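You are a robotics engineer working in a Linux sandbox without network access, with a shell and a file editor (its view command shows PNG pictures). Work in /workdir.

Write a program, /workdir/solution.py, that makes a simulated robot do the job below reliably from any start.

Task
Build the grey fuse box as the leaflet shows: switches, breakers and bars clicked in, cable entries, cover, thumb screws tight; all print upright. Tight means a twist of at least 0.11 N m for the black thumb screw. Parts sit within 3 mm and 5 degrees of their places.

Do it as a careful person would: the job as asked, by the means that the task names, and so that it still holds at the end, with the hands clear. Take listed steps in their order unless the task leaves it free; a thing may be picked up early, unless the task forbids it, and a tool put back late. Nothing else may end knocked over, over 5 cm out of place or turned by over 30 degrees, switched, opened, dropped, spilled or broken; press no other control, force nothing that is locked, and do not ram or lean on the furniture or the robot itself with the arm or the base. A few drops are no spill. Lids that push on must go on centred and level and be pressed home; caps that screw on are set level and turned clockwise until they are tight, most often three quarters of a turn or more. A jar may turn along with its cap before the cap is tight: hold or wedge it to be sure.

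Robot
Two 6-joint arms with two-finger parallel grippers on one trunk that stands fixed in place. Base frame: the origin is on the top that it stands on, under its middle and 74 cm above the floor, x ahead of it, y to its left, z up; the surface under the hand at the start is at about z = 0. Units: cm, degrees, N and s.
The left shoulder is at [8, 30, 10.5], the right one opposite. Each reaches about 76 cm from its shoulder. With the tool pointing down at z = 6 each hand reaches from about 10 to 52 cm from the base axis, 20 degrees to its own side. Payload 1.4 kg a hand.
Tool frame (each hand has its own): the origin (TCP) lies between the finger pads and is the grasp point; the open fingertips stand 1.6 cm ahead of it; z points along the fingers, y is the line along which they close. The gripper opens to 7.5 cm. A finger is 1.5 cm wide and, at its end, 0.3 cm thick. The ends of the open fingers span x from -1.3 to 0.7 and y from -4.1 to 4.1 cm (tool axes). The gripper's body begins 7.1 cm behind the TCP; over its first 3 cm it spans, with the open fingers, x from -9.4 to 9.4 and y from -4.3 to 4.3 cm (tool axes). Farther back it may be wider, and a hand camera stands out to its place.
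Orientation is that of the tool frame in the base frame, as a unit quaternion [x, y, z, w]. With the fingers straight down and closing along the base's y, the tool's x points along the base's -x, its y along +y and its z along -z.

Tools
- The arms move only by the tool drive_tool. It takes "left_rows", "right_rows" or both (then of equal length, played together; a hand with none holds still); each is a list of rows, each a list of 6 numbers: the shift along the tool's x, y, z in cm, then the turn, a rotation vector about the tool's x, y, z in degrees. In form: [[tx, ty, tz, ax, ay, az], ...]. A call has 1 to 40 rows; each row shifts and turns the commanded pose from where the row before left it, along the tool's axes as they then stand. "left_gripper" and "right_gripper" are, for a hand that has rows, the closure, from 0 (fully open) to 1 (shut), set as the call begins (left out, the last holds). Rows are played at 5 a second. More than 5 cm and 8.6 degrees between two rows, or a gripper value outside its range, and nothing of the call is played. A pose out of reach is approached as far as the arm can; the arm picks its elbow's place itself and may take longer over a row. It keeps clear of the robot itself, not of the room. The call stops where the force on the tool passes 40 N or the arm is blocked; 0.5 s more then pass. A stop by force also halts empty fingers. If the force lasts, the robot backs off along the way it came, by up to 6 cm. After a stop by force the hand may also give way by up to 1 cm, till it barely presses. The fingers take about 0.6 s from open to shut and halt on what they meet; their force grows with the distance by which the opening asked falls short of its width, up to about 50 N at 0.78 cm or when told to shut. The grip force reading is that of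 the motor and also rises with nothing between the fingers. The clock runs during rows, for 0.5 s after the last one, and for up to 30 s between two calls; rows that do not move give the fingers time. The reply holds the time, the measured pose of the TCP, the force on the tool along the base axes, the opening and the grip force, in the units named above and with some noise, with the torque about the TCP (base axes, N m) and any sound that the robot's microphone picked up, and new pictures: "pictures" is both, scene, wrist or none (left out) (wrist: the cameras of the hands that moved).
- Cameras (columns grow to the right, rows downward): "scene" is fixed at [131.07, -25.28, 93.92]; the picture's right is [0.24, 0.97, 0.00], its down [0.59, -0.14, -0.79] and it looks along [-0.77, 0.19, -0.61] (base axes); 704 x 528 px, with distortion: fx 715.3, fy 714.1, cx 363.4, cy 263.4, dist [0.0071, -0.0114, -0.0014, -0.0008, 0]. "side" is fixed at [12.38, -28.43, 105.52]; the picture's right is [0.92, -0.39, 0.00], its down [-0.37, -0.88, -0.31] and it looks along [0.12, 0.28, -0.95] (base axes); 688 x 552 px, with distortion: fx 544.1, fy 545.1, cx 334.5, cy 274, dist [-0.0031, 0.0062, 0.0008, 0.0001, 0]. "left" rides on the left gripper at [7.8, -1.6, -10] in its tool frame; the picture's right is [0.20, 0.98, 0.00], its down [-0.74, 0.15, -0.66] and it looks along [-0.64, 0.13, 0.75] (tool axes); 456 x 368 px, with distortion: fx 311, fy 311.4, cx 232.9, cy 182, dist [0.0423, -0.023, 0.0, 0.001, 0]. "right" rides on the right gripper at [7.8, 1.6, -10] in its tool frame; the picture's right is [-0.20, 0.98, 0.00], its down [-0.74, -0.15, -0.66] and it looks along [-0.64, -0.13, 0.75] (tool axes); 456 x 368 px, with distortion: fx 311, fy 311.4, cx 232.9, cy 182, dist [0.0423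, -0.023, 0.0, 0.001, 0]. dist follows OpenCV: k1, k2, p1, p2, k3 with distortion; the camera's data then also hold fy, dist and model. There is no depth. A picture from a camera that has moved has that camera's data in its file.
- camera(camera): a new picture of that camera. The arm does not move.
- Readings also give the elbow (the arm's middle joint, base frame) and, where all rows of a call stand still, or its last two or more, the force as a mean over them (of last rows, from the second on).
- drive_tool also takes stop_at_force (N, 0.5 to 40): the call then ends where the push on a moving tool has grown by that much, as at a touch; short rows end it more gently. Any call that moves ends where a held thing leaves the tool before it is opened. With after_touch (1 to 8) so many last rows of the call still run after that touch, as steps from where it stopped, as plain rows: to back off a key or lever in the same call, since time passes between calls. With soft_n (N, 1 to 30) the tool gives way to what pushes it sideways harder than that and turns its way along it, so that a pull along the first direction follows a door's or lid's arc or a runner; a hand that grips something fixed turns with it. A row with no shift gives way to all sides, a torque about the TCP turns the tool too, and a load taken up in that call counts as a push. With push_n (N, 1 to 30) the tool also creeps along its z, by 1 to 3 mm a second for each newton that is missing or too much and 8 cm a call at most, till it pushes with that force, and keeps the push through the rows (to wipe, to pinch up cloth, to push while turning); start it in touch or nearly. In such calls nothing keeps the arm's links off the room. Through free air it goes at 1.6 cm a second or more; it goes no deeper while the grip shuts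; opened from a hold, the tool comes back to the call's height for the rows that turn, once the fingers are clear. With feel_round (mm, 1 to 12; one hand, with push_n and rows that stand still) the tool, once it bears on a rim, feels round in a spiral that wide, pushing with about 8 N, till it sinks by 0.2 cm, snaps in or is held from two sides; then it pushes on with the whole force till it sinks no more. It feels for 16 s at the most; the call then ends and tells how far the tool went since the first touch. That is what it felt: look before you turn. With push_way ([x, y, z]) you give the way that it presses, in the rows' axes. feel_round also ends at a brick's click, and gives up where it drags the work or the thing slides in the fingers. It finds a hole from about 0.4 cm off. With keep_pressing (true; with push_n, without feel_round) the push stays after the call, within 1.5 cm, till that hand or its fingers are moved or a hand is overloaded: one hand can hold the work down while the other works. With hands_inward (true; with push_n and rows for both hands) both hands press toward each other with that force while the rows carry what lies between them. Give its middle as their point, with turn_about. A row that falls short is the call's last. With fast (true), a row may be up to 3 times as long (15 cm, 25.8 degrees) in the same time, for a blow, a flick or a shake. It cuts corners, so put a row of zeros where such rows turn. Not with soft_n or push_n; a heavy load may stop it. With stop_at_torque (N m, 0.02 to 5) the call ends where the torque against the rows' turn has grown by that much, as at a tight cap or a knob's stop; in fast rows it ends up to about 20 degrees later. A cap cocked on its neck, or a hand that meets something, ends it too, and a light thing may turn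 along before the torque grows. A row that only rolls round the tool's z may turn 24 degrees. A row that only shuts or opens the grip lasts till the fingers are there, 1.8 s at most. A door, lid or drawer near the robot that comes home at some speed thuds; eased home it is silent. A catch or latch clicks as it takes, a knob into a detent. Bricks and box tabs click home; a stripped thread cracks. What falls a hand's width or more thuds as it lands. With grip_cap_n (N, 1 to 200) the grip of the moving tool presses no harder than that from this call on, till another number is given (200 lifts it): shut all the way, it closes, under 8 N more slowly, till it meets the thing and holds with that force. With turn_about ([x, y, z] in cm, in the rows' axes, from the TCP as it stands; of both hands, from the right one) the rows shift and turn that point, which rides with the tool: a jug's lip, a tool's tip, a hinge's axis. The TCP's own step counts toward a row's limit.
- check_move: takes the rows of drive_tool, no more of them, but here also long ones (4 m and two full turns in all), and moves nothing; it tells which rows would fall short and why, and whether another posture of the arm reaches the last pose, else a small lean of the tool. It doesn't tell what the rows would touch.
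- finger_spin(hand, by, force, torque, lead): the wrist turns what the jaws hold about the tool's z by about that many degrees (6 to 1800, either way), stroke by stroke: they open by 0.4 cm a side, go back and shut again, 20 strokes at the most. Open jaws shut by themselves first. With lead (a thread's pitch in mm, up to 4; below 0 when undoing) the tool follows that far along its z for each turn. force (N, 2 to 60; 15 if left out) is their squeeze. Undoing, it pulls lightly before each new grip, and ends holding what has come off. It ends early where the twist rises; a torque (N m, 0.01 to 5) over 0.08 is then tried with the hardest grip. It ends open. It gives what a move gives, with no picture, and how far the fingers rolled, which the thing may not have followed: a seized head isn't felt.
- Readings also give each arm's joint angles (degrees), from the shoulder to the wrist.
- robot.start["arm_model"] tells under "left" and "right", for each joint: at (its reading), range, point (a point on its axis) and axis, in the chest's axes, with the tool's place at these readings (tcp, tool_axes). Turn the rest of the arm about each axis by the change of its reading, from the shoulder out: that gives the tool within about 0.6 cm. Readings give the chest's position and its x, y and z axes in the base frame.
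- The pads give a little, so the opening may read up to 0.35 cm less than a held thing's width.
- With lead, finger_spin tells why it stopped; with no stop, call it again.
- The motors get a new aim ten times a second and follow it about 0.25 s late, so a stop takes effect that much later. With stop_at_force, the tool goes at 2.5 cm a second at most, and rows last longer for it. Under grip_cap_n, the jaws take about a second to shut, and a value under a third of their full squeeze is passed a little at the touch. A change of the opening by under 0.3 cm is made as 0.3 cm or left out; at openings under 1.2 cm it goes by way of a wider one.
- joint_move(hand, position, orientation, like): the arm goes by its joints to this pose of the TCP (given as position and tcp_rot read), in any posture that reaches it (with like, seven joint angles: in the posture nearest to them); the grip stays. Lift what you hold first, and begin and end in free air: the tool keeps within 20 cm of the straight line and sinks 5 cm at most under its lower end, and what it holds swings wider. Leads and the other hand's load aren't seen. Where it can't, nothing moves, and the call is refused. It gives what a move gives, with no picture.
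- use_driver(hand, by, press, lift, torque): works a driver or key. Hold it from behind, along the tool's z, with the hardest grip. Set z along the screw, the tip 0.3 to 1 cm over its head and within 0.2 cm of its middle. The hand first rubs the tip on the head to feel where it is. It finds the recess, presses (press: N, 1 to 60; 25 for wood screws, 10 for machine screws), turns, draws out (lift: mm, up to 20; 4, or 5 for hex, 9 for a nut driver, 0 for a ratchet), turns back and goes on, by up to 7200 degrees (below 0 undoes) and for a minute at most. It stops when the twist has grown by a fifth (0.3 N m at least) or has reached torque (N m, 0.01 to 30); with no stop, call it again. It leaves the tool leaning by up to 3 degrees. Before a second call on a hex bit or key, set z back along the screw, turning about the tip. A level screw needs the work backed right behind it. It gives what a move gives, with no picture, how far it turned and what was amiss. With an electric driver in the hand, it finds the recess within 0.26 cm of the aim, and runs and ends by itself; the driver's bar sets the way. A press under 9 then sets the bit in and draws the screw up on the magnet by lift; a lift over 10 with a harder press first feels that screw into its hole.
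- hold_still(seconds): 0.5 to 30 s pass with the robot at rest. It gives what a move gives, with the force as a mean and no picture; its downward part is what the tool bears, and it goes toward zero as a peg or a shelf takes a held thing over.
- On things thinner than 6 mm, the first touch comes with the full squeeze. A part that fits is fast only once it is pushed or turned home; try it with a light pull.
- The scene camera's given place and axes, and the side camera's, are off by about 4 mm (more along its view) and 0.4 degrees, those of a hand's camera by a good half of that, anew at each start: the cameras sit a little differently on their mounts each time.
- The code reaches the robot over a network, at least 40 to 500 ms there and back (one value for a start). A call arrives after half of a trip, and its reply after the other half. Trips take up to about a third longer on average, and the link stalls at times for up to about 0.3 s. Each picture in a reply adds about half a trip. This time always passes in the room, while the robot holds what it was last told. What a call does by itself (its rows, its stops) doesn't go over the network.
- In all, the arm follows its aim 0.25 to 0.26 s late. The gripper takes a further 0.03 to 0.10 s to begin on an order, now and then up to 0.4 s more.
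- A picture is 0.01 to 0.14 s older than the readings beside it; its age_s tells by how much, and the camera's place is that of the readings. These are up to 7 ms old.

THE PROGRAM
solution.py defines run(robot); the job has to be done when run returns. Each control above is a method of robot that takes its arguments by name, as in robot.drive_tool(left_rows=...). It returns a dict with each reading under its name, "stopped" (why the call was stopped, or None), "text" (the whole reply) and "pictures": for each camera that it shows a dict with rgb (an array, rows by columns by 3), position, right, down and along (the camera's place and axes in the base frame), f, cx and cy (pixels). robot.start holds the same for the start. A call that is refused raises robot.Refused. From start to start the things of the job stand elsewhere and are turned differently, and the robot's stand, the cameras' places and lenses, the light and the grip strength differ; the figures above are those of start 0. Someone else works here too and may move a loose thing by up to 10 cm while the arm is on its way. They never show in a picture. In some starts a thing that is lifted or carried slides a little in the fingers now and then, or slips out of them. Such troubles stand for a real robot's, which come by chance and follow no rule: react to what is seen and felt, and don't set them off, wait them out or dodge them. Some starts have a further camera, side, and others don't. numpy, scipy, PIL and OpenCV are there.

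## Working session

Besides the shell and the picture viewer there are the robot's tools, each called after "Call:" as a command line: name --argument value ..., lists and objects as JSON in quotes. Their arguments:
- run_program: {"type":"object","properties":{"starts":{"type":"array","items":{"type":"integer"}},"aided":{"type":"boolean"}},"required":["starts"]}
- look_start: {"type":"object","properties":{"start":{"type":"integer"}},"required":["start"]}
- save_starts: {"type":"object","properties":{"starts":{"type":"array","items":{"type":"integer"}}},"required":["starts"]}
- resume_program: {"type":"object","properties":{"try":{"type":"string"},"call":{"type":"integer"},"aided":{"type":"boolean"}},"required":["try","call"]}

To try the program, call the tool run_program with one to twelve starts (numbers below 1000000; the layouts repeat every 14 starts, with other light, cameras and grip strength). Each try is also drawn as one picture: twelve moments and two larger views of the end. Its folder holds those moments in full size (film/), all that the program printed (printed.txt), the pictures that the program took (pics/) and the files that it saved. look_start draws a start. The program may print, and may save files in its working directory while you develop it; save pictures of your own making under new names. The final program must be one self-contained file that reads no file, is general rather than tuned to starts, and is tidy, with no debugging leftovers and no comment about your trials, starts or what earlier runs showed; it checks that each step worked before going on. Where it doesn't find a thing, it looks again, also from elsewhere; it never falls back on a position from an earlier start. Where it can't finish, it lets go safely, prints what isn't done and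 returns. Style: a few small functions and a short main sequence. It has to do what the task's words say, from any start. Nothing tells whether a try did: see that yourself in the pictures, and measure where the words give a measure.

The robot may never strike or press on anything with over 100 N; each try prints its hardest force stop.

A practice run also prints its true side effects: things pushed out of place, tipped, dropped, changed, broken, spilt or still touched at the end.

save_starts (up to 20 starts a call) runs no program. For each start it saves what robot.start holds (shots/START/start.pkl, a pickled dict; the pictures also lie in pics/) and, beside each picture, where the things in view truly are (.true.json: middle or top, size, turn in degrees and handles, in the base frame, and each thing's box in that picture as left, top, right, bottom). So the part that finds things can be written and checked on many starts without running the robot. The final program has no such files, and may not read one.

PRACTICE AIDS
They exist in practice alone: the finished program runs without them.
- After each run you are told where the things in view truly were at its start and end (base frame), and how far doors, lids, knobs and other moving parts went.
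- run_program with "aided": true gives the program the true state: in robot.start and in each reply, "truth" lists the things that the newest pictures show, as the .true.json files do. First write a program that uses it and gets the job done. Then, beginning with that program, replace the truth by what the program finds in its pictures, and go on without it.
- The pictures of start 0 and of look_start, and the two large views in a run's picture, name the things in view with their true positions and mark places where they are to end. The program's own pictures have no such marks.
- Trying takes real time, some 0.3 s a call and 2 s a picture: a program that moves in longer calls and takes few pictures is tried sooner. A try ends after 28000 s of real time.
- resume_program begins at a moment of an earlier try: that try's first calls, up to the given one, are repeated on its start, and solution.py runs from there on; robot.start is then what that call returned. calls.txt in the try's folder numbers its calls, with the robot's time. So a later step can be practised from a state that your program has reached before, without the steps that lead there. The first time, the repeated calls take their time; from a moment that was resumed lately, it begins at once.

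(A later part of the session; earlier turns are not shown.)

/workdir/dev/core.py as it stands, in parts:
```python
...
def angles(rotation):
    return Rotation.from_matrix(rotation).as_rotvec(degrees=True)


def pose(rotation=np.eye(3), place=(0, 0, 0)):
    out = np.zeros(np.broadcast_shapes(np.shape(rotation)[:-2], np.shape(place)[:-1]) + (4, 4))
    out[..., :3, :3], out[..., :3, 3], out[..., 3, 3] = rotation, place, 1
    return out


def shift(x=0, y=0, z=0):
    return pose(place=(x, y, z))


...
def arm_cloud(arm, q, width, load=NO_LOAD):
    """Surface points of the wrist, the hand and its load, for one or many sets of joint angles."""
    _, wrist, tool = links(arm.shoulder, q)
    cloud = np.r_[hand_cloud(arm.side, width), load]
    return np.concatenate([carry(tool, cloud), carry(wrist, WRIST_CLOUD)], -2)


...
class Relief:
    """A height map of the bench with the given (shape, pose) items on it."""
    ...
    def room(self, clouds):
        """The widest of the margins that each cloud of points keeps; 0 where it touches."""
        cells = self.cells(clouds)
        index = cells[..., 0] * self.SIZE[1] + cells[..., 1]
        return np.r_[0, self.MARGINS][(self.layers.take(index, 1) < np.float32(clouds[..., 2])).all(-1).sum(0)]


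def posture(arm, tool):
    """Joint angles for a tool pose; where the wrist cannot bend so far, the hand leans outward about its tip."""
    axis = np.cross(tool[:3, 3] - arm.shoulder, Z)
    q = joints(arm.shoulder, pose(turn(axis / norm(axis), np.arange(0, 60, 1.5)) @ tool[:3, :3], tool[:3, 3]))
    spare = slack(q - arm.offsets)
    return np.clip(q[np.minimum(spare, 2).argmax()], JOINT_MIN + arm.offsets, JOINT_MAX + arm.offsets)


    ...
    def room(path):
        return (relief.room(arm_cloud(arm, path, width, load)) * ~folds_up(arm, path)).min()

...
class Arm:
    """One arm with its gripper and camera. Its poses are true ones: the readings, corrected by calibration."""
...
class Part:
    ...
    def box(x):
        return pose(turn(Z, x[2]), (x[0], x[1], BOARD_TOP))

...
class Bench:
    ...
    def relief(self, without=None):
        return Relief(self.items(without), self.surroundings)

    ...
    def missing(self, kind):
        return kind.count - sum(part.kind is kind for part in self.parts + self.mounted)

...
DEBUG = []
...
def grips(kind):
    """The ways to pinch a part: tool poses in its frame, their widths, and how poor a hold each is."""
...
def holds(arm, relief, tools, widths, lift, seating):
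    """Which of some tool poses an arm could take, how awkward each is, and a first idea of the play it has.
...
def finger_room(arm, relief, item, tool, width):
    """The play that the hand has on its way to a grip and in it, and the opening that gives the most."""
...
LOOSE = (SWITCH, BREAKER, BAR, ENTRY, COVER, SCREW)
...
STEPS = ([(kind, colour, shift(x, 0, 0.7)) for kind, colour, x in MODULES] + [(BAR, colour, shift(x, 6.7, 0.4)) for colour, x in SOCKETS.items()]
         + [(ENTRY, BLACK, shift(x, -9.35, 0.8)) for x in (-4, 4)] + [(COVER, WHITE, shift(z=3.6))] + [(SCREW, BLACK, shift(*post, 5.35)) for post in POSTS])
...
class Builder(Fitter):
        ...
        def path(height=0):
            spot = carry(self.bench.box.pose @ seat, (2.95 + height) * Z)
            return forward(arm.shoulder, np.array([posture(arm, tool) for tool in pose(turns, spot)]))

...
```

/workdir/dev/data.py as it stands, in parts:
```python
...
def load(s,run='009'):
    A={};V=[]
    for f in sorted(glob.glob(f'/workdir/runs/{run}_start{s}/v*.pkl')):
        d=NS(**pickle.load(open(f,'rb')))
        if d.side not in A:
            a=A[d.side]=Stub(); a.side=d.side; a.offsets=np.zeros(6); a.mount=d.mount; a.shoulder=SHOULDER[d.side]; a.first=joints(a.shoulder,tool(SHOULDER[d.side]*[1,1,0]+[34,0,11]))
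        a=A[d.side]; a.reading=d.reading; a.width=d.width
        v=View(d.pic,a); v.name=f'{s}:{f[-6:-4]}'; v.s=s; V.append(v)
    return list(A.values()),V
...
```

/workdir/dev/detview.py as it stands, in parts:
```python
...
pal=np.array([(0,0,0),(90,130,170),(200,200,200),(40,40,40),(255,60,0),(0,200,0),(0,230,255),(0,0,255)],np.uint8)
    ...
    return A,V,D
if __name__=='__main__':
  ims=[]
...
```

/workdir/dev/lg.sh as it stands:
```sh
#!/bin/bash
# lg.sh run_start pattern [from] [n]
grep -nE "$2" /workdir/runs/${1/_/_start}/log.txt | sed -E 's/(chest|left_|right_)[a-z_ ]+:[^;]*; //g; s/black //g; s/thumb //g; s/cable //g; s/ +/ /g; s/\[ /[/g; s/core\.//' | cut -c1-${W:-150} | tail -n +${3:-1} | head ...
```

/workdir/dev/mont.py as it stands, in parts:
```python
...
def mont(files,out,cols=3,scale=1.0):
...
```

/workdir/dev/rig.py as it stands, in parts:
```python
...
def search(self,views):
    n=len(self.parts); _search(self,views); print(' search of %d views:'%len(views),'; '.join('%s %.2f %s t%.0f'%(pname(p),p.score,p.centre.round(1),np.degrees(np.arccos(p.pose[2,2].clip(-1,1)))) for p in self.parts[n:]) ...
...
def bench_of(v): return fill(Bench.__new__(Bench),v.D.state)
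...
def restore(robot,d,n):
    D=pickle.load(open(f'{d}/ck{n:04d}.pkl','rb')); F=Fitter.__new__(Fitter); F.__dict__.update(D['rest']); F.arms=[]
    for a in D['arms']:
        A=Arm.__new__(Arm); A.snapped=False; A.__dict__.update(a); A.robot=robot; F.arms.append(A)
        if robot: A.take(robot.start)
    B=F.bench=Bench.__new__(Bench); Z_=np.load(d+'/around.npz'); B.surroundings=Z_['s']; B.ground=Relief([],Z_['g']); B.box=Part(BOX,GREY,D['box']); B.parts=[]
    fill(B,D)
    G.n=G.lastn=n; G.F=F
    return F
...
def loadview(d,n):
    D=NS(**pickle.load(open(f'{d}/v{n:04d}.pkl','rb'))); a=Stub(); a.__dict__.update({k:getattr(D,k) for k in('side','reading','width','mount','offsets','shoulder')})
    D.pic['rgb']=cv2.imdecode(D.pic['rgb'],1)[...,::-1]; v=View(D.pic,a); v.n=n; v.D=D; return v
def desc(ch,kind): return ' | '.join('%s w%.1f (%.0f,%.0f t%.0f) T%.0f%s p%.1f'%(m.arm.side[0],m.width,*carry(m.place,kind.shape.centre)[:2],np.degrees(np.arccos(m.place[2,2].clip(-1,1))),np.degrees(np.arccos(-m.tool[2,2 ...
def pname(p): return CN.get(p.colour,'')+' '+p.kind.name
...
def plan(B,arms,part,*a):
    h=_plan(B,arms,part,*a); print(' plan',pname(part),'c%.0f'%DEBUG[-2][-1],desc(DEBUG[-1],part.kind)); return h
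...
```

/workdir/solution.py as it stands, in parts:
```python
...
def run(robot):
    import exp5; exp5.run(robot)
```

```bash
cd /workdir; sed -n '120,185p' runs/018_start284/log.txt | cut -c1-210 | grep -v "^ *\^\|~~"; echo; W=200 dev/lg.sh 018_282 "search|examined|plan|Trouble" 1 30
```

```text
   #173 186s l1 [ 0.03 -0.02  0.57]  at [42.6  18.65  5.4 ] F [ 3.4 -1.2  0.4] w 7.46 
   #174 187s l1 [-0.1  -0.04 -0.35]  at [42.7  18.68  5.73] F [-1.3 -0.7 -1.7] w 7.46 
  v175 fit black switch 0.93 at [39.46 17.52  2.99] moved [-0.04 -0.06  0.05] [-0.  -0.1  0.1] TRUE black tri [39.4, 17.2, 3.0] y-104 t90
   #176 188s l1 [-0.01 -0.03  0.71]  at [42.81 18.62  5.25] F [ 5.3 -1.9  0.8] w 7.46 
   #177 189s l1 [ 0.03 -0.02  0.55]  at [42.77 18.58  4.74] F [ 1.3 -0.3  0.6] w 7.46 
   #178 189s l1 [ 0.04 -0.01  0.57]  at [42.64 18.47  4.22] F [ 6.7 -1.6  1. ] w 7.46 
   #179 190s l1 [-0.03  0.09  0.61]  at [42.68 18.59  3.74] F [3.2 0.  0.9] w 7.46 
   #180 192s l3 [0. 0. 0.] {'left_gripper': 1.0} at [42.69 18.54  3.67] F [ 1.3 -0.2  0.9] w 5.07 
   #181 193s l3 [ 0.09 -0.06 -3.  ]  at [42.8  18.51  5.8 ] F [-4.7  2.3 -3.4] w 5.07 
  v182 fit black switch 0.81 at [39.6  17.45  5.15] moved [ 0.03 -0.04  0.09] [ 0.2 -0.   0.5] TRUE black tri [39.6, 17.1, 5.1] y-69 t90
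   check right hand would fall short: row 7, 8, 9, 10 (row 7: joint 4 at its end (1 is at the shoulder); short by 0.9 c
   check right hand would fall short: row 7, 8, 9, 10 (row 7: joint 4 at its end (1 is at the shoulder); short by 0.9 c
 plan black switch c20 l w5.3 (17,9 t90) T0 p0.6 | r w4.5 (17,9 t90) T40 p0.6 | r w4.5 (17,-18 t0) T50 p0.6 | l w4.5 (17,-18 t0) T20 p0.6 | l w4.5 (36,3 t0) T20 p0.6
   #190 198s l19 [ 12.49 -25.55   1.38]  at [17.74  6.3   5.22] F [ 0.1  1.2 -0.6] w 5.06 
  v191 fit black switch 0.81 at [16.56  9.03  4.23] moved [ 0.02  0.   -0.24] [-3.7  0.1 -0.1] TRUE black tri [16.1, 8.9, 3.9] y99 t91
   #192 199s l1 [0.06 0.03 0.7 ]  at [17.72  6.43  4.51] F [ 0.6 -0.1 -0.6] w 5.06 
   #193 200s l1 [0.03 0.04 0.7 ]  at [17.76  6.54  3.75] F [-0.1  0.8 -2.3] w 5.06 
   #194 201s l1 [-0.    0.02  0.68]  at [17.81  6.47  3.14] F [ 0.6 -0.8  0. ] w 5.06 
   #195 201s l1 [ 0.04 -0.    0.72]  at [17.86  6.49  3.03] F [ 0.1 -1.7  3.4] w 5.07 
   #196 202s l1 [ 0.03 -0.03  0.66]  at [17.74  6.45  2.87] F [-0.4  0.2  6.8] w 5.07 
   #197 203s l1 [-0.01  0.02 -1.11]  at [17.78  6.53  2.94] F [ 0.5 -0.4  1.4] w 5.06 
   #198 204s l3 [0. 0. 0.] {'left_gripper': 0.1333333333333333} at [17.83  6.57  2.93] F [-0.2 -1.1  0.8] w 6.46 
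   #199 206s l4 [ 0.07 -0.12 -4.51]  at [17.73  6.73  7.12] F [-0.3  0.9 -2.6] w 6.46 
== ck 199 black switch
   #201 208s l6 [ 3.03 -2.89 -4.05]  at [15.36  9.46 11.7 ] F [ 1.  -4.   1.2] w 6.46 
   #202 209s l3 [0. 0. 0.] {'left_gripper': 0.0} at [15.3   9.46 11.72] F [ 1.2 -1.2  0.4] w 7.46 
   #205 211s l10 [0.67 2.82 0.27]  at [17.05  7.92 11.45] F [-0.3 -1.6  0.8] w 7.46 
 examined v206 black switch 0.91 [16.76  9.58  2.17] moved [0.13 0.26 0.34] t90 TRUE black tri [16.2, 9.2, 1.8] y-180 t90
   check right hand would fall short: row 7, 8, 9, 10 (row 7: joint 4 at its end (1 is at the shoulder); short by 0.9 c
   check right hand would fall short: row 6, 7, 8, 9, 10 (row 6: the arm would meet the other arm; short by 5.7 cm and 
   check right hand would fall short: row 7, 8, 9, 10 (row 7: joint 4 at its end (1 is at the shoulder); short by 0.9 c
   check right hand would fall short: row 6, 7, 8, 9, 10 (row 6: the arm would meet the other arm; short by 6.1 cm and 
   check right hand would fall short: row 7, 8, 9, 10 (row 7: joint 4 at its end (1 is at the shoulder); short by 0.9 c
   check right hand would fall short: row 6, 7, 8, 9, 10 (row 6: the arm would meet the other arm; short by 6.1 cm and 
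 plan black switch c17 r w4.5 (17,10 t90) T40 p0.9 | r w4.5 (17,-18 t0) T50 p0.6 | l w4.5 (17,-18 t0) T20 p0.6 | l w4.5 (36,3 t0) T20 p0.6
   #215 219s l28 [24.91  3.19 -6.72]  at [26.69 37.09 21.2 ] F [ 1.3 -1.6  0.2] w 7.46 
   #216 223s r19 [23.8  42.    1.82] {'right_gripper': 0.10666666666666669} at [12.56  6.34  6.14] F [-1.5  5.3  2.4] w 6.7 
  v217 fit black switch 0.80 at [16.42  9.78  2.12] moved [-0.35  0.2  -0.05] [0.8 0.2 0.5] TRUE black tri [16.2, 9.2, 1.8] y-180 t90
   #218 224s r1 [0.01 0.08 0.69]  at [12.74  6.31  5.52] F [-1.5  3.3  0.7] w 6.7 
   #219 225s r1 [-0.06  0.08  0.71]  at [13.22  6.34  4.95] F [-0.1  0.7  0.7] w 6.7 
   #220 226s r1 [-0.06  0.08  0.7 ]  at [13.61  6.42  4.35] F [ 1.1 -1.6  0.6] w 6.7 
   #221 226s r1 [-0.14 -0.01  0.71]  at [14.18  6.23  3.58] F [-1.   2.2  0.6] w 6.7 
   #222 227s r1 [-0.15  0.08 -0.26]  at [14.25  6.34  3.91] F [-1.1  1.9 -0.3] w 6.7 
  v223 fit black switch 0.74 at [16.45  9.72  2.13] moved [ 0.04 -0.06  0.01] [-0.   0.1 -0.1] TRUE black tri [16.2, 9.2, 1.8] y-180 t90
   #224 228s r1 [0.03 0.07 0.72]  at [14.57  6.4   3.44] F [-0.5  3.9  0.8] w 6.7 
   #225 229s r1 [0.02 0.03 0.53]  at [14.94  6.42  3.18] F [-0.8  1.   0.7] w 6.7 
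   #226 230s r1 [0.1  0.03 0.58]  at [15.26  6.43  2.7 ] F [-0.8  5.6 -0.1] w 6.7 
   #227 230s r1 [ 0.17 -0.01  0.59]  at [15.47  6.33  2.26] F [-2.   5.4  0.4] w 6.7 
   #228 232s r3 [0. 0. 0.] {'right_gripper': 1.0} at [15.54  6.29  2.23] F [-0.7  0.4  0.4] w 4.46 
   #229 233s r3 [-1.77 -0.39 -2.39]  at [15.41  5.99  4.2 ] F [-1.  -1.2 -3.5] w 4.46 
  v230 fit black switch 0.78 at [16.26  9.37  4.  ] moved [-0.13  0.01  0.03] [ 0.2 -0.1  0. ] TRUE black tri [16.1, 8.9, 3.6] y74 t90
   check right hand would fall short: row 7 (row 7: joint 4 at its end (1 is at the shoulder); short by 0.6 cm and 7.0 
   check left hand would fall short: row 7, 8, 9, 10 (row 7: the arm would meet the other arm; short by 12.1 cm and 17.
 plan black switch c13 r w4.7 (17,-18 t0) T50 p0.6 | l w4.5 (17,-18 t0) T20 p0.6 | l w4.5 (36,3 t0) T20 p0.6
Traceback (most recent call last):
  File "/workdir/dev/rig.py", line 17, in call
    r=f(**k); G.n+=1
Refused: row 21 steps farther than a row can; nothing moved
   #234 235s l1 [ 0.01  0.04 -0.24]  at [26.64 37.05 21.56] F [-1.8  0.4 -1.6] w 7.46 
   #235 240s r21 [-20.21 -43.48  -2.92]  at [ 23.73 -35.92  20.65] F [ 2.8  0.9 -0.5] w 4.46 

29: search of 23 views: white cover 0.84 [45.3 -27.1 3.1] t4; red switch 0.59 [41.6 23.7 4.8] t1; blue breaker 0.79 [28.7 25.3 4.8] t1; blue breaker 0.81 [28.8 15.8 4.8] t0; blue breaker 0.70 [28.5 30
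34: search of 2 views: | missing ['switch']
35: examined v81 red switch 0.53 [41.74 23.77 4.83] moved [0.09 0.02 0.04] t1 TRUE red main [41.5, 23.6, 5.0] y-90 t0
36: plan red switch c8 l w4.5 (42,24 t1) T9 p0.8 | l w4.5 (36,6 t0) T10 p0.8
50: plan red switch c6 l w4.6 (36,6 t0) T10 p0.9
99: search of 17 views: | missing ['switch']
119: search of 17 views: | missing ['switch']
140: search of 17 views: | missing ['switch']
160: search of 17 views: | missing ['switch']
182: search of 17 views: | missing ['switch']
190: raise Trouble(f"no {kind.name} is to be found")
191:Trouble: no switch is to be found
```

```bash
cd /workdir; W=210 dev/lg.sh 018_281 "search|examined|plan|Trouble|lowered|pressed|sits|DONE|left the tool|heard" 42 70
```

```text
308: lowered [0.25 0.06 0.38 0.16 -0.6 -0.26]
310: #336 426s l15 [9.6 -4.51 11.76] {'stop_at_force': 24} at [36.12 -3.83 9.13] F [2.1 -2.6 3.2] w 4.44 heard: snap stopped in row 10 (touch) 
311: pressed True [0.17 -0.13 -0.11 -0.6 -0.35 -0.14]
316: sits? [-0.01 0.04 -0.03 -0.06 0.26 0.08]
317:DONE breaker 429s
322: examined v346 yellow breaker 0.71 [29.03 20.75 4.85] moved [0.34 0.24 0.23] t1 TRUE yellow ci [28.5, 20.4, 5.0] y-90 t0
323: plan yellow breaker c12 l w4.5 (29,21 t1) T19 p0.9 | l w4.5 (37,-5 t0) T20 p0.2
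337: plan yellow breaker c9 l w4.7 (37,-5 t0) T20 p0.2
364: lowered [0.04 0.06 0.56 0.26 -0.29 0.41]
366: #388 492s l15 [9.7 -4.14 12.34] {'stop_at_force': 24} at [36.2 -5.52 9.05] F [0.2 0. 1.3] w 4.45 heard: snap stopped in row 10 (touch) 
367: pressed True [0.09 -0.08 -0.06 -0.37 -0.12 0.23]
372: sits? [-0.02 0.01 -0. -0.4 0.39 0.03]
373:DONE breaker 495s
378: examined v398 yellow breaker 0.64 [28.65 35.26 4.93] moved [0.05 0.53 0.04] t1 TRUE yellow ci [28.5, 34.8, 5.0] y-90 t0
379: plan yellow breaker c14 l w4.5 (29,35 t1) T19 p0.9 | l w4.5 (37,-7 t0) T20 p0.2
393: plan yellow breaker c10 l w4.6 (37,-7 t0) T20 p0.2
394: #416 527s l18 [-40.94 8.42 9.67] at [37.11 27.78 15.27] F [0.2 0.8 0.1] w 0.0 stopped in row 5 (left hand): the held thing left the tool; the commanded pose is now the measured one
395:Trouble: a part slipped from the fingers
406: search of 5 views: yellow breaker 0.89 [33.3 29. 2. ] t92 | missing []
407: examined v437 yellow breaker 0.82 [37.39 27.97 5.24] moved [0. 0. 0.] t4 TRUE yellow ci [32.8, 28.3, 2.1] y161 t90
411: examined v443 yellow breaker 0.89 [33.12 28.66 1.89] moved [-0.2 -0.31 -0.09] t91 TRUE yellow ci [32.8, 28.3, 2.1] y161 t90
412: plan yellow breaker c27 l w4.5 (33,29 t91) T1 p0.2 | l w4.5 (40,26 t90) T0 p0.4 | l w4.5 (40,26 t90) T40 p0.2 | l w4.5 (17,11 t0) T50 p0.3 | r w4.5 (17,11 t0) T20 p0.5 | r w4.5 (37,-7 t0) T20 p0.4
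427: plan yellow breaker c23 l w4.7 (29,31 t90) T1 p0.6 | l w4.5 (29,31 t90) T40 p0.2 | l w4.5 (17,11 t0) T50 p0.3 | r w4.5 (17,11 t0) T20 p0.5 | r w4.5 (37,-7 t0) T20 p0.4
428: #496 593s l28 [3.68 -4.67 -0.2 ] at [32.98 26.13 6.45] F [1.1 -0.2 -0.8] w 0.0 stopped in row 1 (left hand): the held thing left the tool; the commanded pose is now the measured one
429:Trouble: a part slipped from the fingers
436: examined v505 yellow breaker 0.87 [32.97 28.64 2.08] moved [-0.04 0.09 -0.05] t92 TRUE yellow ci [32.7, 28.2, 2.1] y161 t90
438: plan yellow breaker c27 l w4.5 (33,29 t92) T2 p0.2 | l w4.5 (40,26 t90) T0 p0.4 | l w4.5 (40,26 t90) T40 p0.2 | l w4.5 (17,11 t0) T50 p0.3 | r w4.5 (17,11 t0) T20 p0.5 | r w4.5 (37,-7 t0) T20 p0.4
454: plan yellow breaker c24 l w4.6 (40,26 t90) T0 p0.2 | l w4.5 (40,26 t90) T40 p0.2 | l w4.5 (17,11 t0) T50 p0.3 | r w4.5 (17,11 t0) T20 p0.5 | r w4.5 (37,-7 t0) T20 p0.4
470: examined v576 yellow breaker 0.88 [40.6 26.38 1.78] moved [0.2 -0.07 -0.33] t90 TRUE yellow ci [40.2, 26.3, 2.1] y176 t90
472: plan yellow breaker c28 l w6.3 (41,26 t90) T0 p0.1 | l w6.3 (36,32 t90) T0 p0.4 | l w4.5 (36,32 t90) T40 p0.2 | l w4.5 (17,11 t0) T50 p0.3 | r w4.5 (17,11 t0) T20 p0.5 | r w4.5 (37,-7 t0) T20 p0.4
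488: plan yellow breaker c23 l w6.3 (36,32 t90) T0 p0.4 | l w4.5 (36,32 t90) T40 p0.2 | l w4.5 (17,11 t0) T50 p0.3 | r w4.5 (17,11 t0) T20 p0.5 | r w4.5 (37,-7 t0) T20 p0.4
503: examined v646 yellow breaker 0.75 [35.74 32.34 1.83] moved [-0.05 0.06 -0.23] t89 TRUE yellow ci [35.6, 32.1, 2.1] y177 t90
505: plan yellow breaker c27 l w4.5 (36,32 t89) T1 p0.2 | l w4.5 (40,26 t90) T0 p0.4 | l w4.5 (40,26 t90) T40 p0.2 | l w4.5 (17,11 t0) T50 p0.3 | r w4.5 (17,11 t0) T20 p0.5 | r w4.5 (37,-7 t0) T20 p0.4
520: plan yellow breaker c24 l w4.6 (40,26 t90) T0 p0.2 | l w4.5 (40,26 t90) T40 p0.2 | l w4.5 (17,11 t0) T50 p0.3 | r w4.5 (17,11 t0) T20 p0.5 | r w4.5 (37,-7 t0) T20 p0.4
536: examined v716 yellow breaker 0.89 [40.61 26.47 1.77] moved [0.26 0.07 -0.31] t90 TRUE yellow ci [40.2, 26.4, 2.1] y-101 t90
538: plan yellow breaker c28 l w6.3 (41,26 t90) T0 p0.1 | l w6.3 (36,32 t90) T0 p0.4 | l w4.5 (36,32 t90) T40 p0.2 | l w4.5 (17,11 t0) T50 p0.3 | r w4.5 (17,11 t0) T20 p0.5 | r w4.5 (37,-7 t0) T20 p0.4
554: plan yellow breaker c23 l w6.3 (36,32 t90) T0 p0.4 | l w4.5 (36,32 t90) T40 p0.2 | l w4.5 (17,11 t0) T50 p0.3 | r w4.5 (17,11 t0) T20 p0.5 | r w4.5 (37,-7 t0) T20 p0.4
557: #772 795s l1 [-0.11 -0. 0.67] at [34.6 31.56 5.61] F [0.2 0.3 -0.2] w 0.0 stopped in row 1 (left hand): the held thing left the tool; the commanded pose is now the measured one
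558:Trouble: a part slipped from the fingers
565: examined v781 yellow breaker 0.71 [35.79 31.76 1.9 ] moved [0.32 -0.18 -0.41] t89 TRUE yellow ci [35.5, 31.5, 2.1] y177 t90
567: plan yellow breaker c21 l w4.5 (36,32 t89) T39 p0.1 | l w4.5 (17,11 t0) T50 p0.3 | r w4.5 (17,11 t0) T20 p0.5 | r w4.5 (37,-7 t0) T20 p0.4
580: #811 832s l3 [1.85 0.03 -2.37] at [33.81 33.56 5.14] F [0.3 -0.9 -0.5] w 0.0 stopped in row 3 (left hand): the held thing left the tool; the commanded pose is now the measured one
581:Trouble: a part slipped from the fingers
588: examined v820 yellow breaker 0.72 [35.57 31.61 1.8 ] moved [0.06 0.45 -0.39] t90 TRUE yellow ci [35.4, 31.4, 2.1] y177 t90
589: plan yellow breaker c28 l w4.5 (36,32 t90) T0 p0.2 | l w4.5 (40,26 t90) T0 p0.4 | l w4.5 (40,26 t90) T40 p0.2 | l w4.5 (17,11 t0) T50 p0.3 | r w4.5 (17,11 t0) T20 p0.5 | r w4.5 (37,-7 t0) T20 p0.4
604: plan yellow breaker c24 l w4.7 (40,26 t90) T1 p0.2 | l w4.5 (40,26 t90) T40 p0.2 | l w4.5 (17,11 t0) T50 p0.3 | r w4.5 (17,11 t0) T20 p0.5 | r w4.5 (37,-7 t0) T20 p0.4
620: examined v891 yellow breaker 0.89 [40.73 26.57 1.81] moved [0.23 0.14 -0.29] t90 TRUE yellow ci [40.3, 26.4, 2.1] y176 t90
622: plan yellow breaker c27 l w4.5 (41,27 t90) T0 p0.2 | l w4.5 (40,26 t90) T0 p0.4 | l w4.5 (40,26 t90) T40 p0.2 | l w4.5 (17,11 t0) T50 p0.3 | r w4.5 (17,11 t0) T20 p0.5 | r w4.5 (37,-7 t0) T20 p0.4
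637: plan yellow breaker c24 l w4.6 (40,26 t90) T3 p0.2 | l w4.5 (40,26 t90) T40 p0.2 | l w4.5 (17,11 t0) T50 p0.3 | r w4.5 (17,11 t0) T20 p0.5 | r w4.5 (37,-7 t0) T20 p0.4
652: examined v960 yellow breaker 0.90 [40.54 26.36 1.76] moved [0.17 0.12 -0.31] t90 TRUE yellow ci [40.2, 26.3, 2.1] y176 t90
655: plan yellow breaker c28 l w4.5 (41,26 t90) T0 p0.1 | l w4.5 (40,26 t90) T0 p0.4 | l w4.5 (40,26 t90) T40 p0.2 | l w4.5 (17,11 t0) T50 p0.3 | r w4.5 (17,11 t0) T20 p0.5 | r w4.5 (37,-7 t0) T20 p0.4
672: plan yellow breaker c24 l w4.7 (40,26 t90) T1 p0.2 | l w4.5 (40,26 t90) T40 p0.2 | l w4.5 (17,11 t0) T50 p0.3 | r w4.5 (17,11 t0) T20 p0.5 | r w4.5 (37,-7 t0) T20 p0.4
686: try: F.build(*step); print('DONE',step[0].name,'%.0fs'%G.last['time_s'])
691: raise Trouble(f"the {kind.name} could not be mounted")
692:Trouble: the breaker could not be mounted
```

```bash
cd /workdir; grep -n "== ck.*bar" runs/018_start280/log.txt | head -1;  grep -n "== ck.*bar" runs/018_start285/log.txt | head -1; sed -n 540,548p runs/018_start280/log.txt | cut -c1-200; cat dev/detview.py; cat > dev/plk.py <<'E'
"""plk.py run_start ck kindsuffix step : plan from a checkpoint"""
from rig import *
def setup(run,n):
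    d='/workdir/runs/'+run.replace('_','_start'); F=restore(None,d,int(n)); Arm.may_take=lambda s,p:True
    return F
if __name__=='__main__':
    F=setup(*sys.argv[1:3]); B=F.bench; kind,col,seat=STEPS[int(sys.argv[3])]
    for p in B.parts:
        if p.kind is kind and p.colour==col:
            t=time.time()
            try: core.plan(B,F.arms,p,B.box.pose@seat@kind.twins,[]); print(p.centre,'c%.0f'%DEBUG[-2][-1],desc(DEBUG[-1],kind),'%.1fs'%(time.time()-t))
            except Trouble as e: print(p.centre,e)
    rel=B.relief(p); fr,w,poor=grips(kind)
    for s in B.box.pose@seat@kind.twins:
        for a in F.arms:
            for seating in (0,1):
                c,cost,play=holds(a,rel,s@fr,w,s[:3,:3]@kind.way_in,seating); print(a.side,seating,len(c),sorted(set(w[c])),play.max() if len(c) else 0)
E
```

```text
543:== ck 577 blue bar
492:== ck 496 blue bar
  v578 fit yellow breaker 0.92 at [36.33 -7.36  5.83] moved [-0.02 -0.22 -0.04] [ 0.5 -0.   0.1] TRUE yellow ci [36.0, -7.1, 5.7] y-90 t0
   sits? [-0.03  0.03 -0.03  0.08  0.74  0.1 ]
DONE breaker 623s
== ck 577 blue bar
   #580 627s l13 [28.85  8.3   4.01]  at [41.61 26.22  8.8 ] F [ 1.  -1.1  0.8] w 6.84 
   #581 629s l3 [0. 0. 0.] {'left_gripper': 0.0} at [41.59 26.29  8.71] F [-0.7  0.7  0. ] w 7.5 
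   #584 631s l5 [ 3.9  -1.21 -0.45]  at [39.67 29.61 10.09] F [ 3.2 -2.   2.2] w 7.5 
 examined v585 blue bar 0.56 [41.6  29.84  2.75] moved [0.17 0.17 0.14] t1 TRUE blue neut [41.5, 29.6, 2.5] y0 t0
Trouble: no way to take the bar to its place
from data import *
import sys
K={k.name:k for k in NAME.values()}
pal=np.array([(0,0,0),(90,130,170),(200,200,200),(40,40,40),(255,60,0),(0,200,0),(0,230,255),(0,0,255)],np.uint8)
def loadcal(s):
    A,V=load(s); D=pickle.load(open(f'/workdir/dev/det{s}.pkl','rb'))
    for a,(o,sh) in zip(A,D['offsets']): a.offsets,a.shoulder=o,sh
    for v in V: v.aim()
    return A,V,D
if __name__=='__main__':
  ims=[]
  for s in map(int,sys.argv[1:]):
    A,V,D=loadcal(s); M=D['box']@inv(truebox(s))
    for t in alltruth(s):
        k=kind_of(t)
        if k in (None,BOX,COVER): continue
        c=carry(M,np.array(t['centre']))
        if any(n==k.name and norm(carry(T,k.shape.centre)-c)<1 and CN[col] in t['name'] for n,col,T,sc in D['parts']): continue
        it=(k.shape,pose(place=c-k.shape.centre)); W=sorted(V,key=lambda v:-v.shows(it)+v.depth(c)/200)[:2]
        for v in W:
            tr=[x for x in D['tries'] if x[0]==v.name and x[1]==k.name and norm(carry(x[3],k.shape.centre)-c)<2.5]
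            b=max(tr,key=lambda x:x[4]) if tr else None
            item=(k.shapes[b[2]],b[3]) if b else (Shape([(slab(.01,.01,0,.01),GREY)]),pose(place=c)); 
            if not b: item[0].radius=k.shape.radius
            ims.append(crop(v,item,[v.hand],165,1.5,'%s %s'%(v.name,'%.2f m%.2f'%b[4:] if b else '-')))
            rgb=v.rgb; v.rgb=pal[v.hue][...,::-1]; ims.append(crop(v,item,[v.hand],165,1.5,t['name'][:14])); v.rgb=rgb
  mont(ims,'/workdir/v/m.png',8,1)
def loadbench(s):
    A,V,D=loadcal(s); B=Bench(D['box'],V); B.parts=[Part(K[n],c,T,sc) for n,c,T,sc in D['parts']]; return A,V,B
def showrelief(r,k=1):
    im=cv2.applyColorMap(np.uint8(np.clip(r.height/12,0,1)**.6*255),cv2.COLORMAP_TURBO)[480:90:-1,610:100:-1].copy(); return im
```

```bash
cd /workdir; dev/py dev/plk.py 018_280 577 7;  dev/py dev/plk.py 018_285 496 8 | head -1; cat > dev/srch.py <<'E'
"""srch.py run_start kindsuffix first last : redo the search on saved views, print tries near missing things"""
from rig import *
d='/workdir/runs/'+sys.argv[1].replace('_','_start'); a,b=map(int,sys.argv[3:5])
V=[loadview(d,n) for n in range(a,b+1) if os.path.exists(f'{d}/v{n:04d}.pkl')]; B=bench_of(V[-1]); Zs=np.load(d+'/around.npz'); B.surroundings=Zs['s']; B.ground=Relief([],Zs['g'])
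print([k.name for k in LOOSE if B.missing(k)]); B.search(V)
for v,p,m in DEBUG: print(v.n,pname(p),'%.2f m%.2f'%(p.score,m),p.centre,'t%.0f'%np.degrees(np.arccos(p.pose[2,2])))
for p in B.parts:
    if p.kind.name.endswith(sys.argv[2]) or 1: print(pname(p),p.centre,'%.2f'%p.score,end='; ')
E
dev/py dev/srch.py 018_282 switch 120 250 | cut -c1-900; sed -n 29p runs/018_start282/log.txt | cut -c1-1000
```

```text
[41.44 29.66  2.61] no way to take the bar to its place
left 0 21 [np.float64(1.4), np.float64(7.0)] 0.2
left 1 19 [np.float64(1.4), np.float64(7.0)] 0.2
right 0 1 [np.float64(1.4)] 0.1
right 1 1 [np.float64(1.4)] 0.1
left 0 21 [np.float64(1.4), np.float64(7.0)] 0.2
left 1 19 [np.float64(1.4), np.float64(7.0)] 0.2
right 0 1 [np.float64(1.4)] 0.1
right 1 1 [np.float64(1.4)] 0.1
[38.65 36.54  1.82] c44 l w7.0 (39,37 t93) T3 p0.1 | l w7.0 (43,33 t90) T0 p0.2 | l w7.0 (43,33 t90) T50 p0.1 | l w7.0 (31,34 t0) T40 p0.1 | l w7.0 (31,34 t0) T10 p0.2 | l w7.0 (43,-3 t0) T10 p0.1 3.8s
['switch']
181 red switch 0.00 m0.57 [43.71 37.12  4.99] t0
181 red switch 0.00 m0.56 [43.64 37.06  4.98] t0
237 red switch 0.00 m0.53 [40.36 37.93  4.99] t1
234 red switch 0.00 m0.53 [45.25 36.32  4.98] t0
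237 red switch 0.00 m0.53 [40.35 37.92  4.98] t1
234 red switch 0.00 m0.53 [45.27 36.3   4.98] t0
237 red switch 0.00 m0.52 [40.01 37.47  4.98] t1
122 red switch 0.00 m0.52 [23.8  44.05  3.78] t1
237 red switch 0.00 m0.52 [40.36 37.92  4.99] t1
237 red switch 0.00 m0.52 [40.85 37.76  4.99] t0
237 red switch 0.00 m0.52 [40.34 37.91  4.99] t1
122 red switch 0.00 m0.52 [23.81 44.05  3.78] t1
234 red switch 0.00 m0.52 [45.25 36.35  4.98] t0
237 red switch 0.00 m0.52 [40.27 37.86  4.99] t1
122 red switch 0.00 m0.52 [29.66 43.99  3.78] t1
122 red switch 0.00 m0.52 [26.36 44.06  3.78] t1
122 red switch 0.00 m0.52 [26.35 44.06  3.78] t1
181 red switch 0.00 m0.51 [44.61 37.18  4.98] t0
178 red switch 0.00 m0.51 [41.08 41.75  3.79] t0
122 red switch 0.00 m0.51 [22.28 43.99  3.78] t0
122 red switch 0.00 m0.51 [29.66 43.99  3.78] t1
178 red switch 0.00 m0.51 [41.31 41.14  3.77] t1
122 red switch 0.00 m0.51 [22.07 43.98  3.78] t0
122 red switch 0.00 m0.51 [29.66 44.12  3.78] t0
122 red switch 0.00 m0.51 [26.34 44.06  3.78] t1
122 red switch 0.00 m0.51 [23.81 44.05  3.78] t1
178 red switch 0.00 m0.51 [58.42 41.67  3.79] t0
122 red switch 0.00 m0.51 [22.65 44.05  3.78] t1
122 red switch 0.00 m0.50 [26.35 44.06  3.78] t1
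178 red switch 0.00 m0.50 [34.65 40.    3.78] t1
168 red switch 0.00 m0.59 [ 28.69 -43.48   1.76] t90
125 red switch 0.00 m0.57 [27.85 44.04  1.76] t89
175 red switch 0.00 m0.56 [14.28 45.7   1.75] t90
175 red switch 0.00 m0.56 [14.88 45.47  1.75] t90
175 red switch 0.00 m0.56 [14.88 45.48  1.74] t90
125 red switch 0.00 m0.55 [28.09 44.66  1.76] t90
125 red switch 0.00 m0.55 [28.37 45.    1.77] t89
203 red switch 0.00 m0.54 [ 35.44 -42.72   1.75] t90
206 red switch 0.00 m0.54 [ 16.25 -43.31   1.75] t84
168 red switch 0.00 m0.53 [ 17.33 -42.73   1.76] t90
190 red switch 0.00 m0.53 [56.81  1.75 13.23] t90
175 red switch 0.00 m0.53 [38.45 47.26  1.76] t90
243 red switch 0.00 m0.53 [56.47  7.61 12.44] t91
128 red switch 0.00 m0.52 [55.35 14.18 14.72] t91
206 red switch 0.00 m0.52 [ 20.65 -43.22   1.74] t85
228 red switch 0.00 m0.52 [14.39 43.95  1.75] t90
228 red switch 0.00 m0.52 [16.33 47.52  1.75] t90
206 red switch 0.00 m0.52 [ 41.99 -44.64   1.77] t90
150 red switch 0.00 m0.51 [ 33.86 -43.78   1.78] t90
203 red switch 0.00 m0.51 [ 17.57 -43.62   1.76] t90
212 red switch 0.00 m0.50 [ 57.12 -10.44  23.04] t90
150 red switch 0.00 m0.50 [ 38.42 -43.17   1.76] t90
150 red switch 0.00 m0.50 [ 31.27 -43.16   1.74] t90
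190 red switch 0.00 m0.49 [62.77  3.97  4.05] t90
150 red switch 0.00 m0.48 [ 20.31 -43.82   1.76] t90
231 red switch 0.00 m0.48 [33.61 50.25  1.75] t90
206 red switch 0.00 m0.48 [ 35.35 -48.73   1.77] t90
153 red switch 0.00 m0.48 [ 19.02 -42.99   1.76] t90
159 red switch 0.00 m0.47 [ 54.89 -11.15  19.67] t90
156 red switch 0.00 m0.46 [ 34.98 -44.21   1.75] t90
white cover [ 45.28 -27.07   3.07] 0.84; blue breaker [28.7  25.35  4.75] 0.79; blue breaker [28.77 15.77  4.81] 0.81; blue breaker [28.54 30.16  4.74] 0.70; yellow breaker [38.74 18.31  3.17] 0.63; green bar [39.54 34.79  1.65] 0.84; blue bar [51.41 29.64  0.49] 0.95; black cable entry [18.69  1.73  1.08] 0.73; black cable entry [ 20.05 -28.83   1.38] 0.68; black thumb screw [ 19.75 -17.38   1.08] 0.74; yellow breaker [28.86 20.49  4.79] 0.46; black thumb screw [ 15.61 -15.41   1.12] 0.39; 
 search of 23 views: white cover 0.84 [ 45.3 -27.1   3.1] t4; red switch 0.59 [41.6 23.7  4.8] t1; blue breaker 0.79 [28.7 25.3  4.8] t1; blue breaker 0.81 [28.8 15.8  4.8] t0; blue breaker 0.70 [28.5 30.2  4.7] t1; yellow breaker 0.63 [38.7 18.3  3.2] t90; green bar 0.84 [39.5 34.8  1.6] t91; blue bar 0.95 [51.4 29.6  0.5] t90; black cable entry 0.73 [18.7  1.7  1.1] t1; black cable entry 0.68 [ 20.  -28.8   1.4] t2; black thumb screw 0.74 [ 19.7 -17.4   1.1] t92; yellow breaker 0.46 [28.9 20.5  4.8] t1; black thumb screw 0.39 [ 15.6 -15.4   1.1] t88 | missing ['switch']
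```

```bash
cd /workdir; ls runs/018_start282/v*.pkl | head -8 | xargs -n1 basename | tr '\n' ' '; cat > dev/huev.py <<'E'
"""huev.py run n... : picture and hue map"""
from rig import *
from detview import pal
d=glob.glob('/workdir/runs/'+sys.argv[1].replace('_','_start'))[0]; ims=[]
for n in map(int,sys.argv[2:]):
    v=loadview(d,n); ims+=[np.uint8(v.rgb[...,::-1]).copy(),pal[v.hue]]
mont(ims,'/workdir/v/m.png',4 if len(ims)>4 else 2,1)
E
dev/py dev/huev.py 018_282 $(ls runs/018_start282/v*.pkl | head -4 | sed -n '1p;4p' | sed -E 's/.*v0*([0-9]+).pkl/\1/')
```

```text
v0007.pkl v0010.pkl v0013.pkl v0016.pkl v0019.pkl v0022.pkl v0025.pkl v0028.pkl 
```

View /workdir/v/m.png

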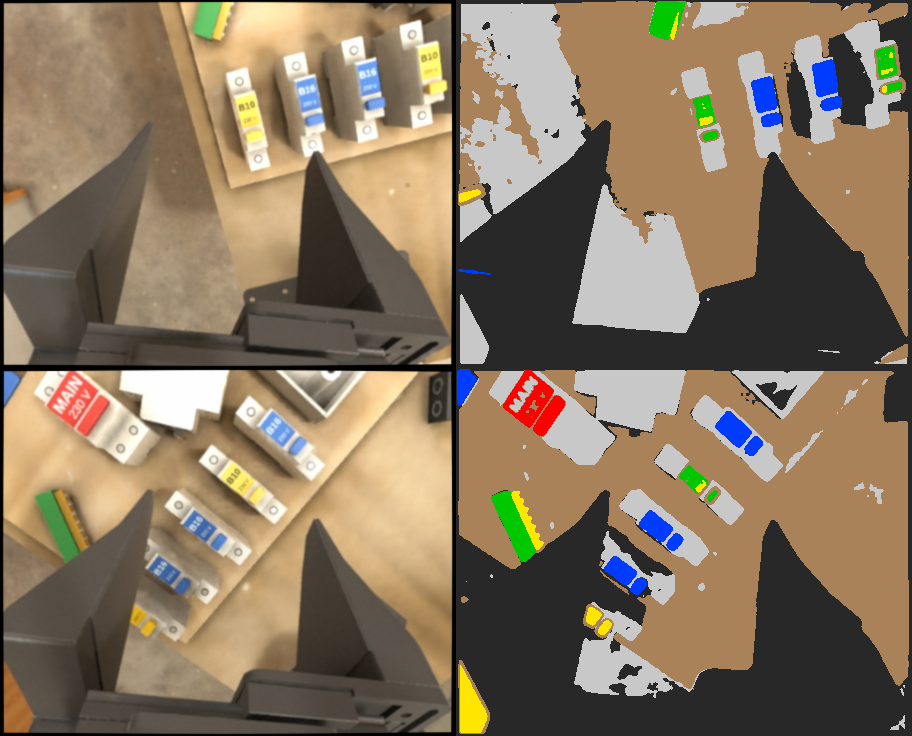

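```bash
cd /workdir; cat > dev/t.py <<'E'
from plk import *
F=setup('018_280',577); B=F.bench; kind,col,seat=STEPS[7]; p=[p for p in B.parts if p.kind is kind and p.colour==col][0]
rel=B.relief(p); fr,w,poor=grips(kind); print(B.box.pose[:3,3],angles(B.box.pose[:3,:3]))
for step in (7,8):
  s=B.box.pose@STEPS[step][2]; a=F.arms[0]
  for a in F.arms:
    c,cost,play=holds(a,rel,s@fr,w,s[:3,:3]@kind.way_in,1)
    for i,co,pl in list(zip(c,cost,play))[:12]:
        T=s@fr[i]; q=np.array([posture(a,T@shift(z=-b)) for b in (0,2,4.5)]); cl=arm_cloud(a,q,round(w[i]+.5,1))
        print(step,a.side,w[i],(inv(B.box.pose)@T)[:3,3].round(1),'z',(inv(B.box.pose)@T)[:3,2].round(2),'x',(inv(B.box.pose)@T)[:3,0].round(1),pl,finger_room(a,rel,(kind.shape,s),T,w[i])[0].round(2),rel.room(cl),rel.room(arm_cloud(a,q[0],round(w[i]-.2,1))))
E
dev/py dev/t.py
```

```text
[36.24 -0.18  1.2 ] [  0.     0.   -89.52]Traceback (most recent call last):
  File "/workdir/dev/t.py", line 10, in <module>
    print(step,a.side,w[i],(inv(B.box.pose)@T)[:3,3].round(1),'z',(inv(B.box.pose)@T)[:3,2].round(2),'x',(inv(B.box.pose)@T)[:3,0].round(1),pl,finger_room(a,rel,(kind.shape,s),T,w[i])[0].round(2),rel.room(cl),rel.room(arm_cloud(a,q[0],round(w[i]-.2,1))))
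                                                                                                                                               ^^^^^^^^^^^^^^^^^^^^^^^^^^^^^^^^^^^^^^^^^^^^^^^^^
AttributeError: 'int' object has no attribute 'round'
```

```bash
cd /workdir; sed -i 's/finger_room(a,rel,(kind.shape,s),T,w\[i\])\[0\].round(2)/round(finger_room(a,rel,(kind.shape,s),T,w[i])[0],2)/' dev/t.py; dev/py dev/t.py | cut -c1-130
```

```text
[36.24 -0.18  1.2 ] [  0.     0.   -89.52]
7 left 7.0 [-5.8  7.   2.6] z [ 0. -0. -1.] x [ 0. -1.  0.] 0.1 0 [0.  0.4 1. ] 0.0
7 left 7.0 [-5.8  6.6  2.6] z [ 0. -0. -1.] x [ 0. -1.  0.] 0.1 0 [0.  0.6 1. ] 0.0
7 left 7.0 [-5.8  6.2  2.6] z [ 0. -0. -1.] x [ 0. -1.  0.] 0.1 0 [0. 1. 1.] 0.0
7 left 7.0 [-5.8  6.8  2.7] z [ 0.    0.17 -0.98] x [ 0.  -1.  -0.2] 0.1 0 [0.  0.6 1. ] 0.0
7 left 1.4 [-6.5  6.7  2.6] z [ 0.64 -0.   -0.77] x [0.8 0.  0.6] 0.1 0 [0.  0.  0.6] 0.0
7 left 1.4 [-6.2  6.7  2.8] z [ 0.64 -0.   -0.77] x [0.8 0.  0.6] 0.2 0 [0.  0.1 1. ] 0.0
7 left 1.4 [-6.3  6.7  2.7] z [ 0.5  -0.   -0.87] x [0.9 0.  0.5] 0.1 0 [0.  0.2 0.6] 0.0
7 left 1.4 [-6.   6.7  2.9] z [ 0.5  -0.   -0.87] x [0.9 0.  0.5] 0.2 0 [0.  0.4 1. ] 0.0
7 left 1.4 [-5.9  6.7  2.8] z [ 0.34 -0.   -0.94] x [-0.9 -0.  -0.3] 0.2 0 [0.  0.4 0.6] 0.2
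7 left 1.4 [-6.3  6.7  2.7] z [ 0.34 -0.   -0.94] x [-0.9 -0.  -0.3] 0.1 0 [0.  0.4 1. ] 0.1
7 left 1.4 [-6.1  6.7  2.8] z [ 0.34 -0.   -0.94] x [0.9 0.  0.3] 0.1 0 [0.  0.4 0.6] 0.1
7 left 1.4 [-5.7  6.7  2.9] z [ 0.34 -0.   -0.94] x [0.9 0.  0.3] 0.2 0 [0.  0.4 1. ] 0.1
7 right 1.4 [-5.3  6.7  2.7] z [-0.34  0.   -0.94] x [ 0.9  0.  -0.3] 0.1 0 [0.  0.4 0.6] 0.1
8 left 7.0 [2.8 6.8 2.7] z [ 0.    0.17 -0.98] x [ 0.  -1.  -0.2] 0.1 0 [0.  0.6 1. ] 0.0
8 left 1.4 [2.7 6.7 2.8] z [ 0.34 -0.   -0.94] x [-0.9 -0.  -0.3] 0.2 0 [0.  0.4 1. ] 0.2
8 left 1.4 [2.3 6.7 2.7] z [ 0.34 -0.   -0.94] x [-0.9 -0.  -0.3] 0.1 0 [0.  0.4 1. ] 0.1
8 left 1.4 [2.9 6.7 2.8] z [ 0.17 -0.   -0.98] x [-1.  -0.  -0.2] 0.2 0 [0.  0.6 1. ] 0.2
8 left 1.4 [2.5 6.7 2.8] z [ 0.17 -0.   -0.98] x [-1.  -0.  -0.2] 0.2 0 [0.  0.6 1. ] 0.2
8 left 1.4 [2.1 6.7 2.7] z [ 0.17 -0.   -0.98] x [-1.  -0.  -0.2] 0.1 0 [0.  0.6 1. ] 0.1
8 right 7.0 [2.8 6.8 2.7] z [ 0.    0.17 -0.98] x [ 0.  -1.  -0.2] 0.1 0 [0.  0.6 1. ] 0.0
8 right 1.4 [3.3 6.7 2.7] z [-0.17  0.   -0.98] x [-1.   0.   0.2] 0.1 0 [0.  0.2 1. ] 0.0
8 right 1.4 [2.9 6.7 2.8] z [-0.17  0.   -0.98] x [-1.   0.   0.2] 0.2 0 [0.  0.2 1. ] 0.0
8 right 1.4 [2.7 6.7 2.8] z [-0.17  0.   -0.98] x [ 1.   0.  -0.2] 0.2 0 [0.  0.6 1. ] 0.2
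8 right 1.4 [3.1 6.7 2.8] z [-0.17  0.   -0.98] x [ 1.   0.  -0.2] 0.2 0 [0.  0.6 1. ] 0.2
8 right 1.4 [3.5 6.7 2.7] z [-0.17  0.   -0.98] x [ 1.   0.  -0.2] 0.1 0 [0.  0.6 1. ] 0.1
8 right 1.4 [3.1 6.7 2.8] z [-0.34  0.   -0.94] x [-0.9 -0.   0.3] 0.1 0 [0.  0.  0.6] 0.0
8 right 1.4 [2.7 6.7 2.9] z [-0.34  0.   -0.94] x [-0.9 -0.   0.3] 0.2 0 [0.  0.1 0.6] 0.0
8 right 1.4 [2.9 6.7 2.8] z [-0.34  0.   -0.94] x [ 0.9  0.  -0.3] 0.2 0 [0.  0.4 1. ] 0.2
8 right 1.4 [3.3 6.7 2.7] z [-0.34  0.   -0.94] x [ 0.9  0.  -0.3] 0.1 0 [0.  0.4 1. ] 0.1
8 right 1.4 [3.3 6.7 2.7] z [-0.5   0.   -0.87] x [-0.9  0.   0.5] 0.1 0 [0.  0.  0.1] 0.0
8 right 1.4 [3.2 6.7 2.8] z [-0.64  0.   -0.77] x [-0.8 -0.   0.6] 0.1 0 [0.  0.  0.1] 0.0
```

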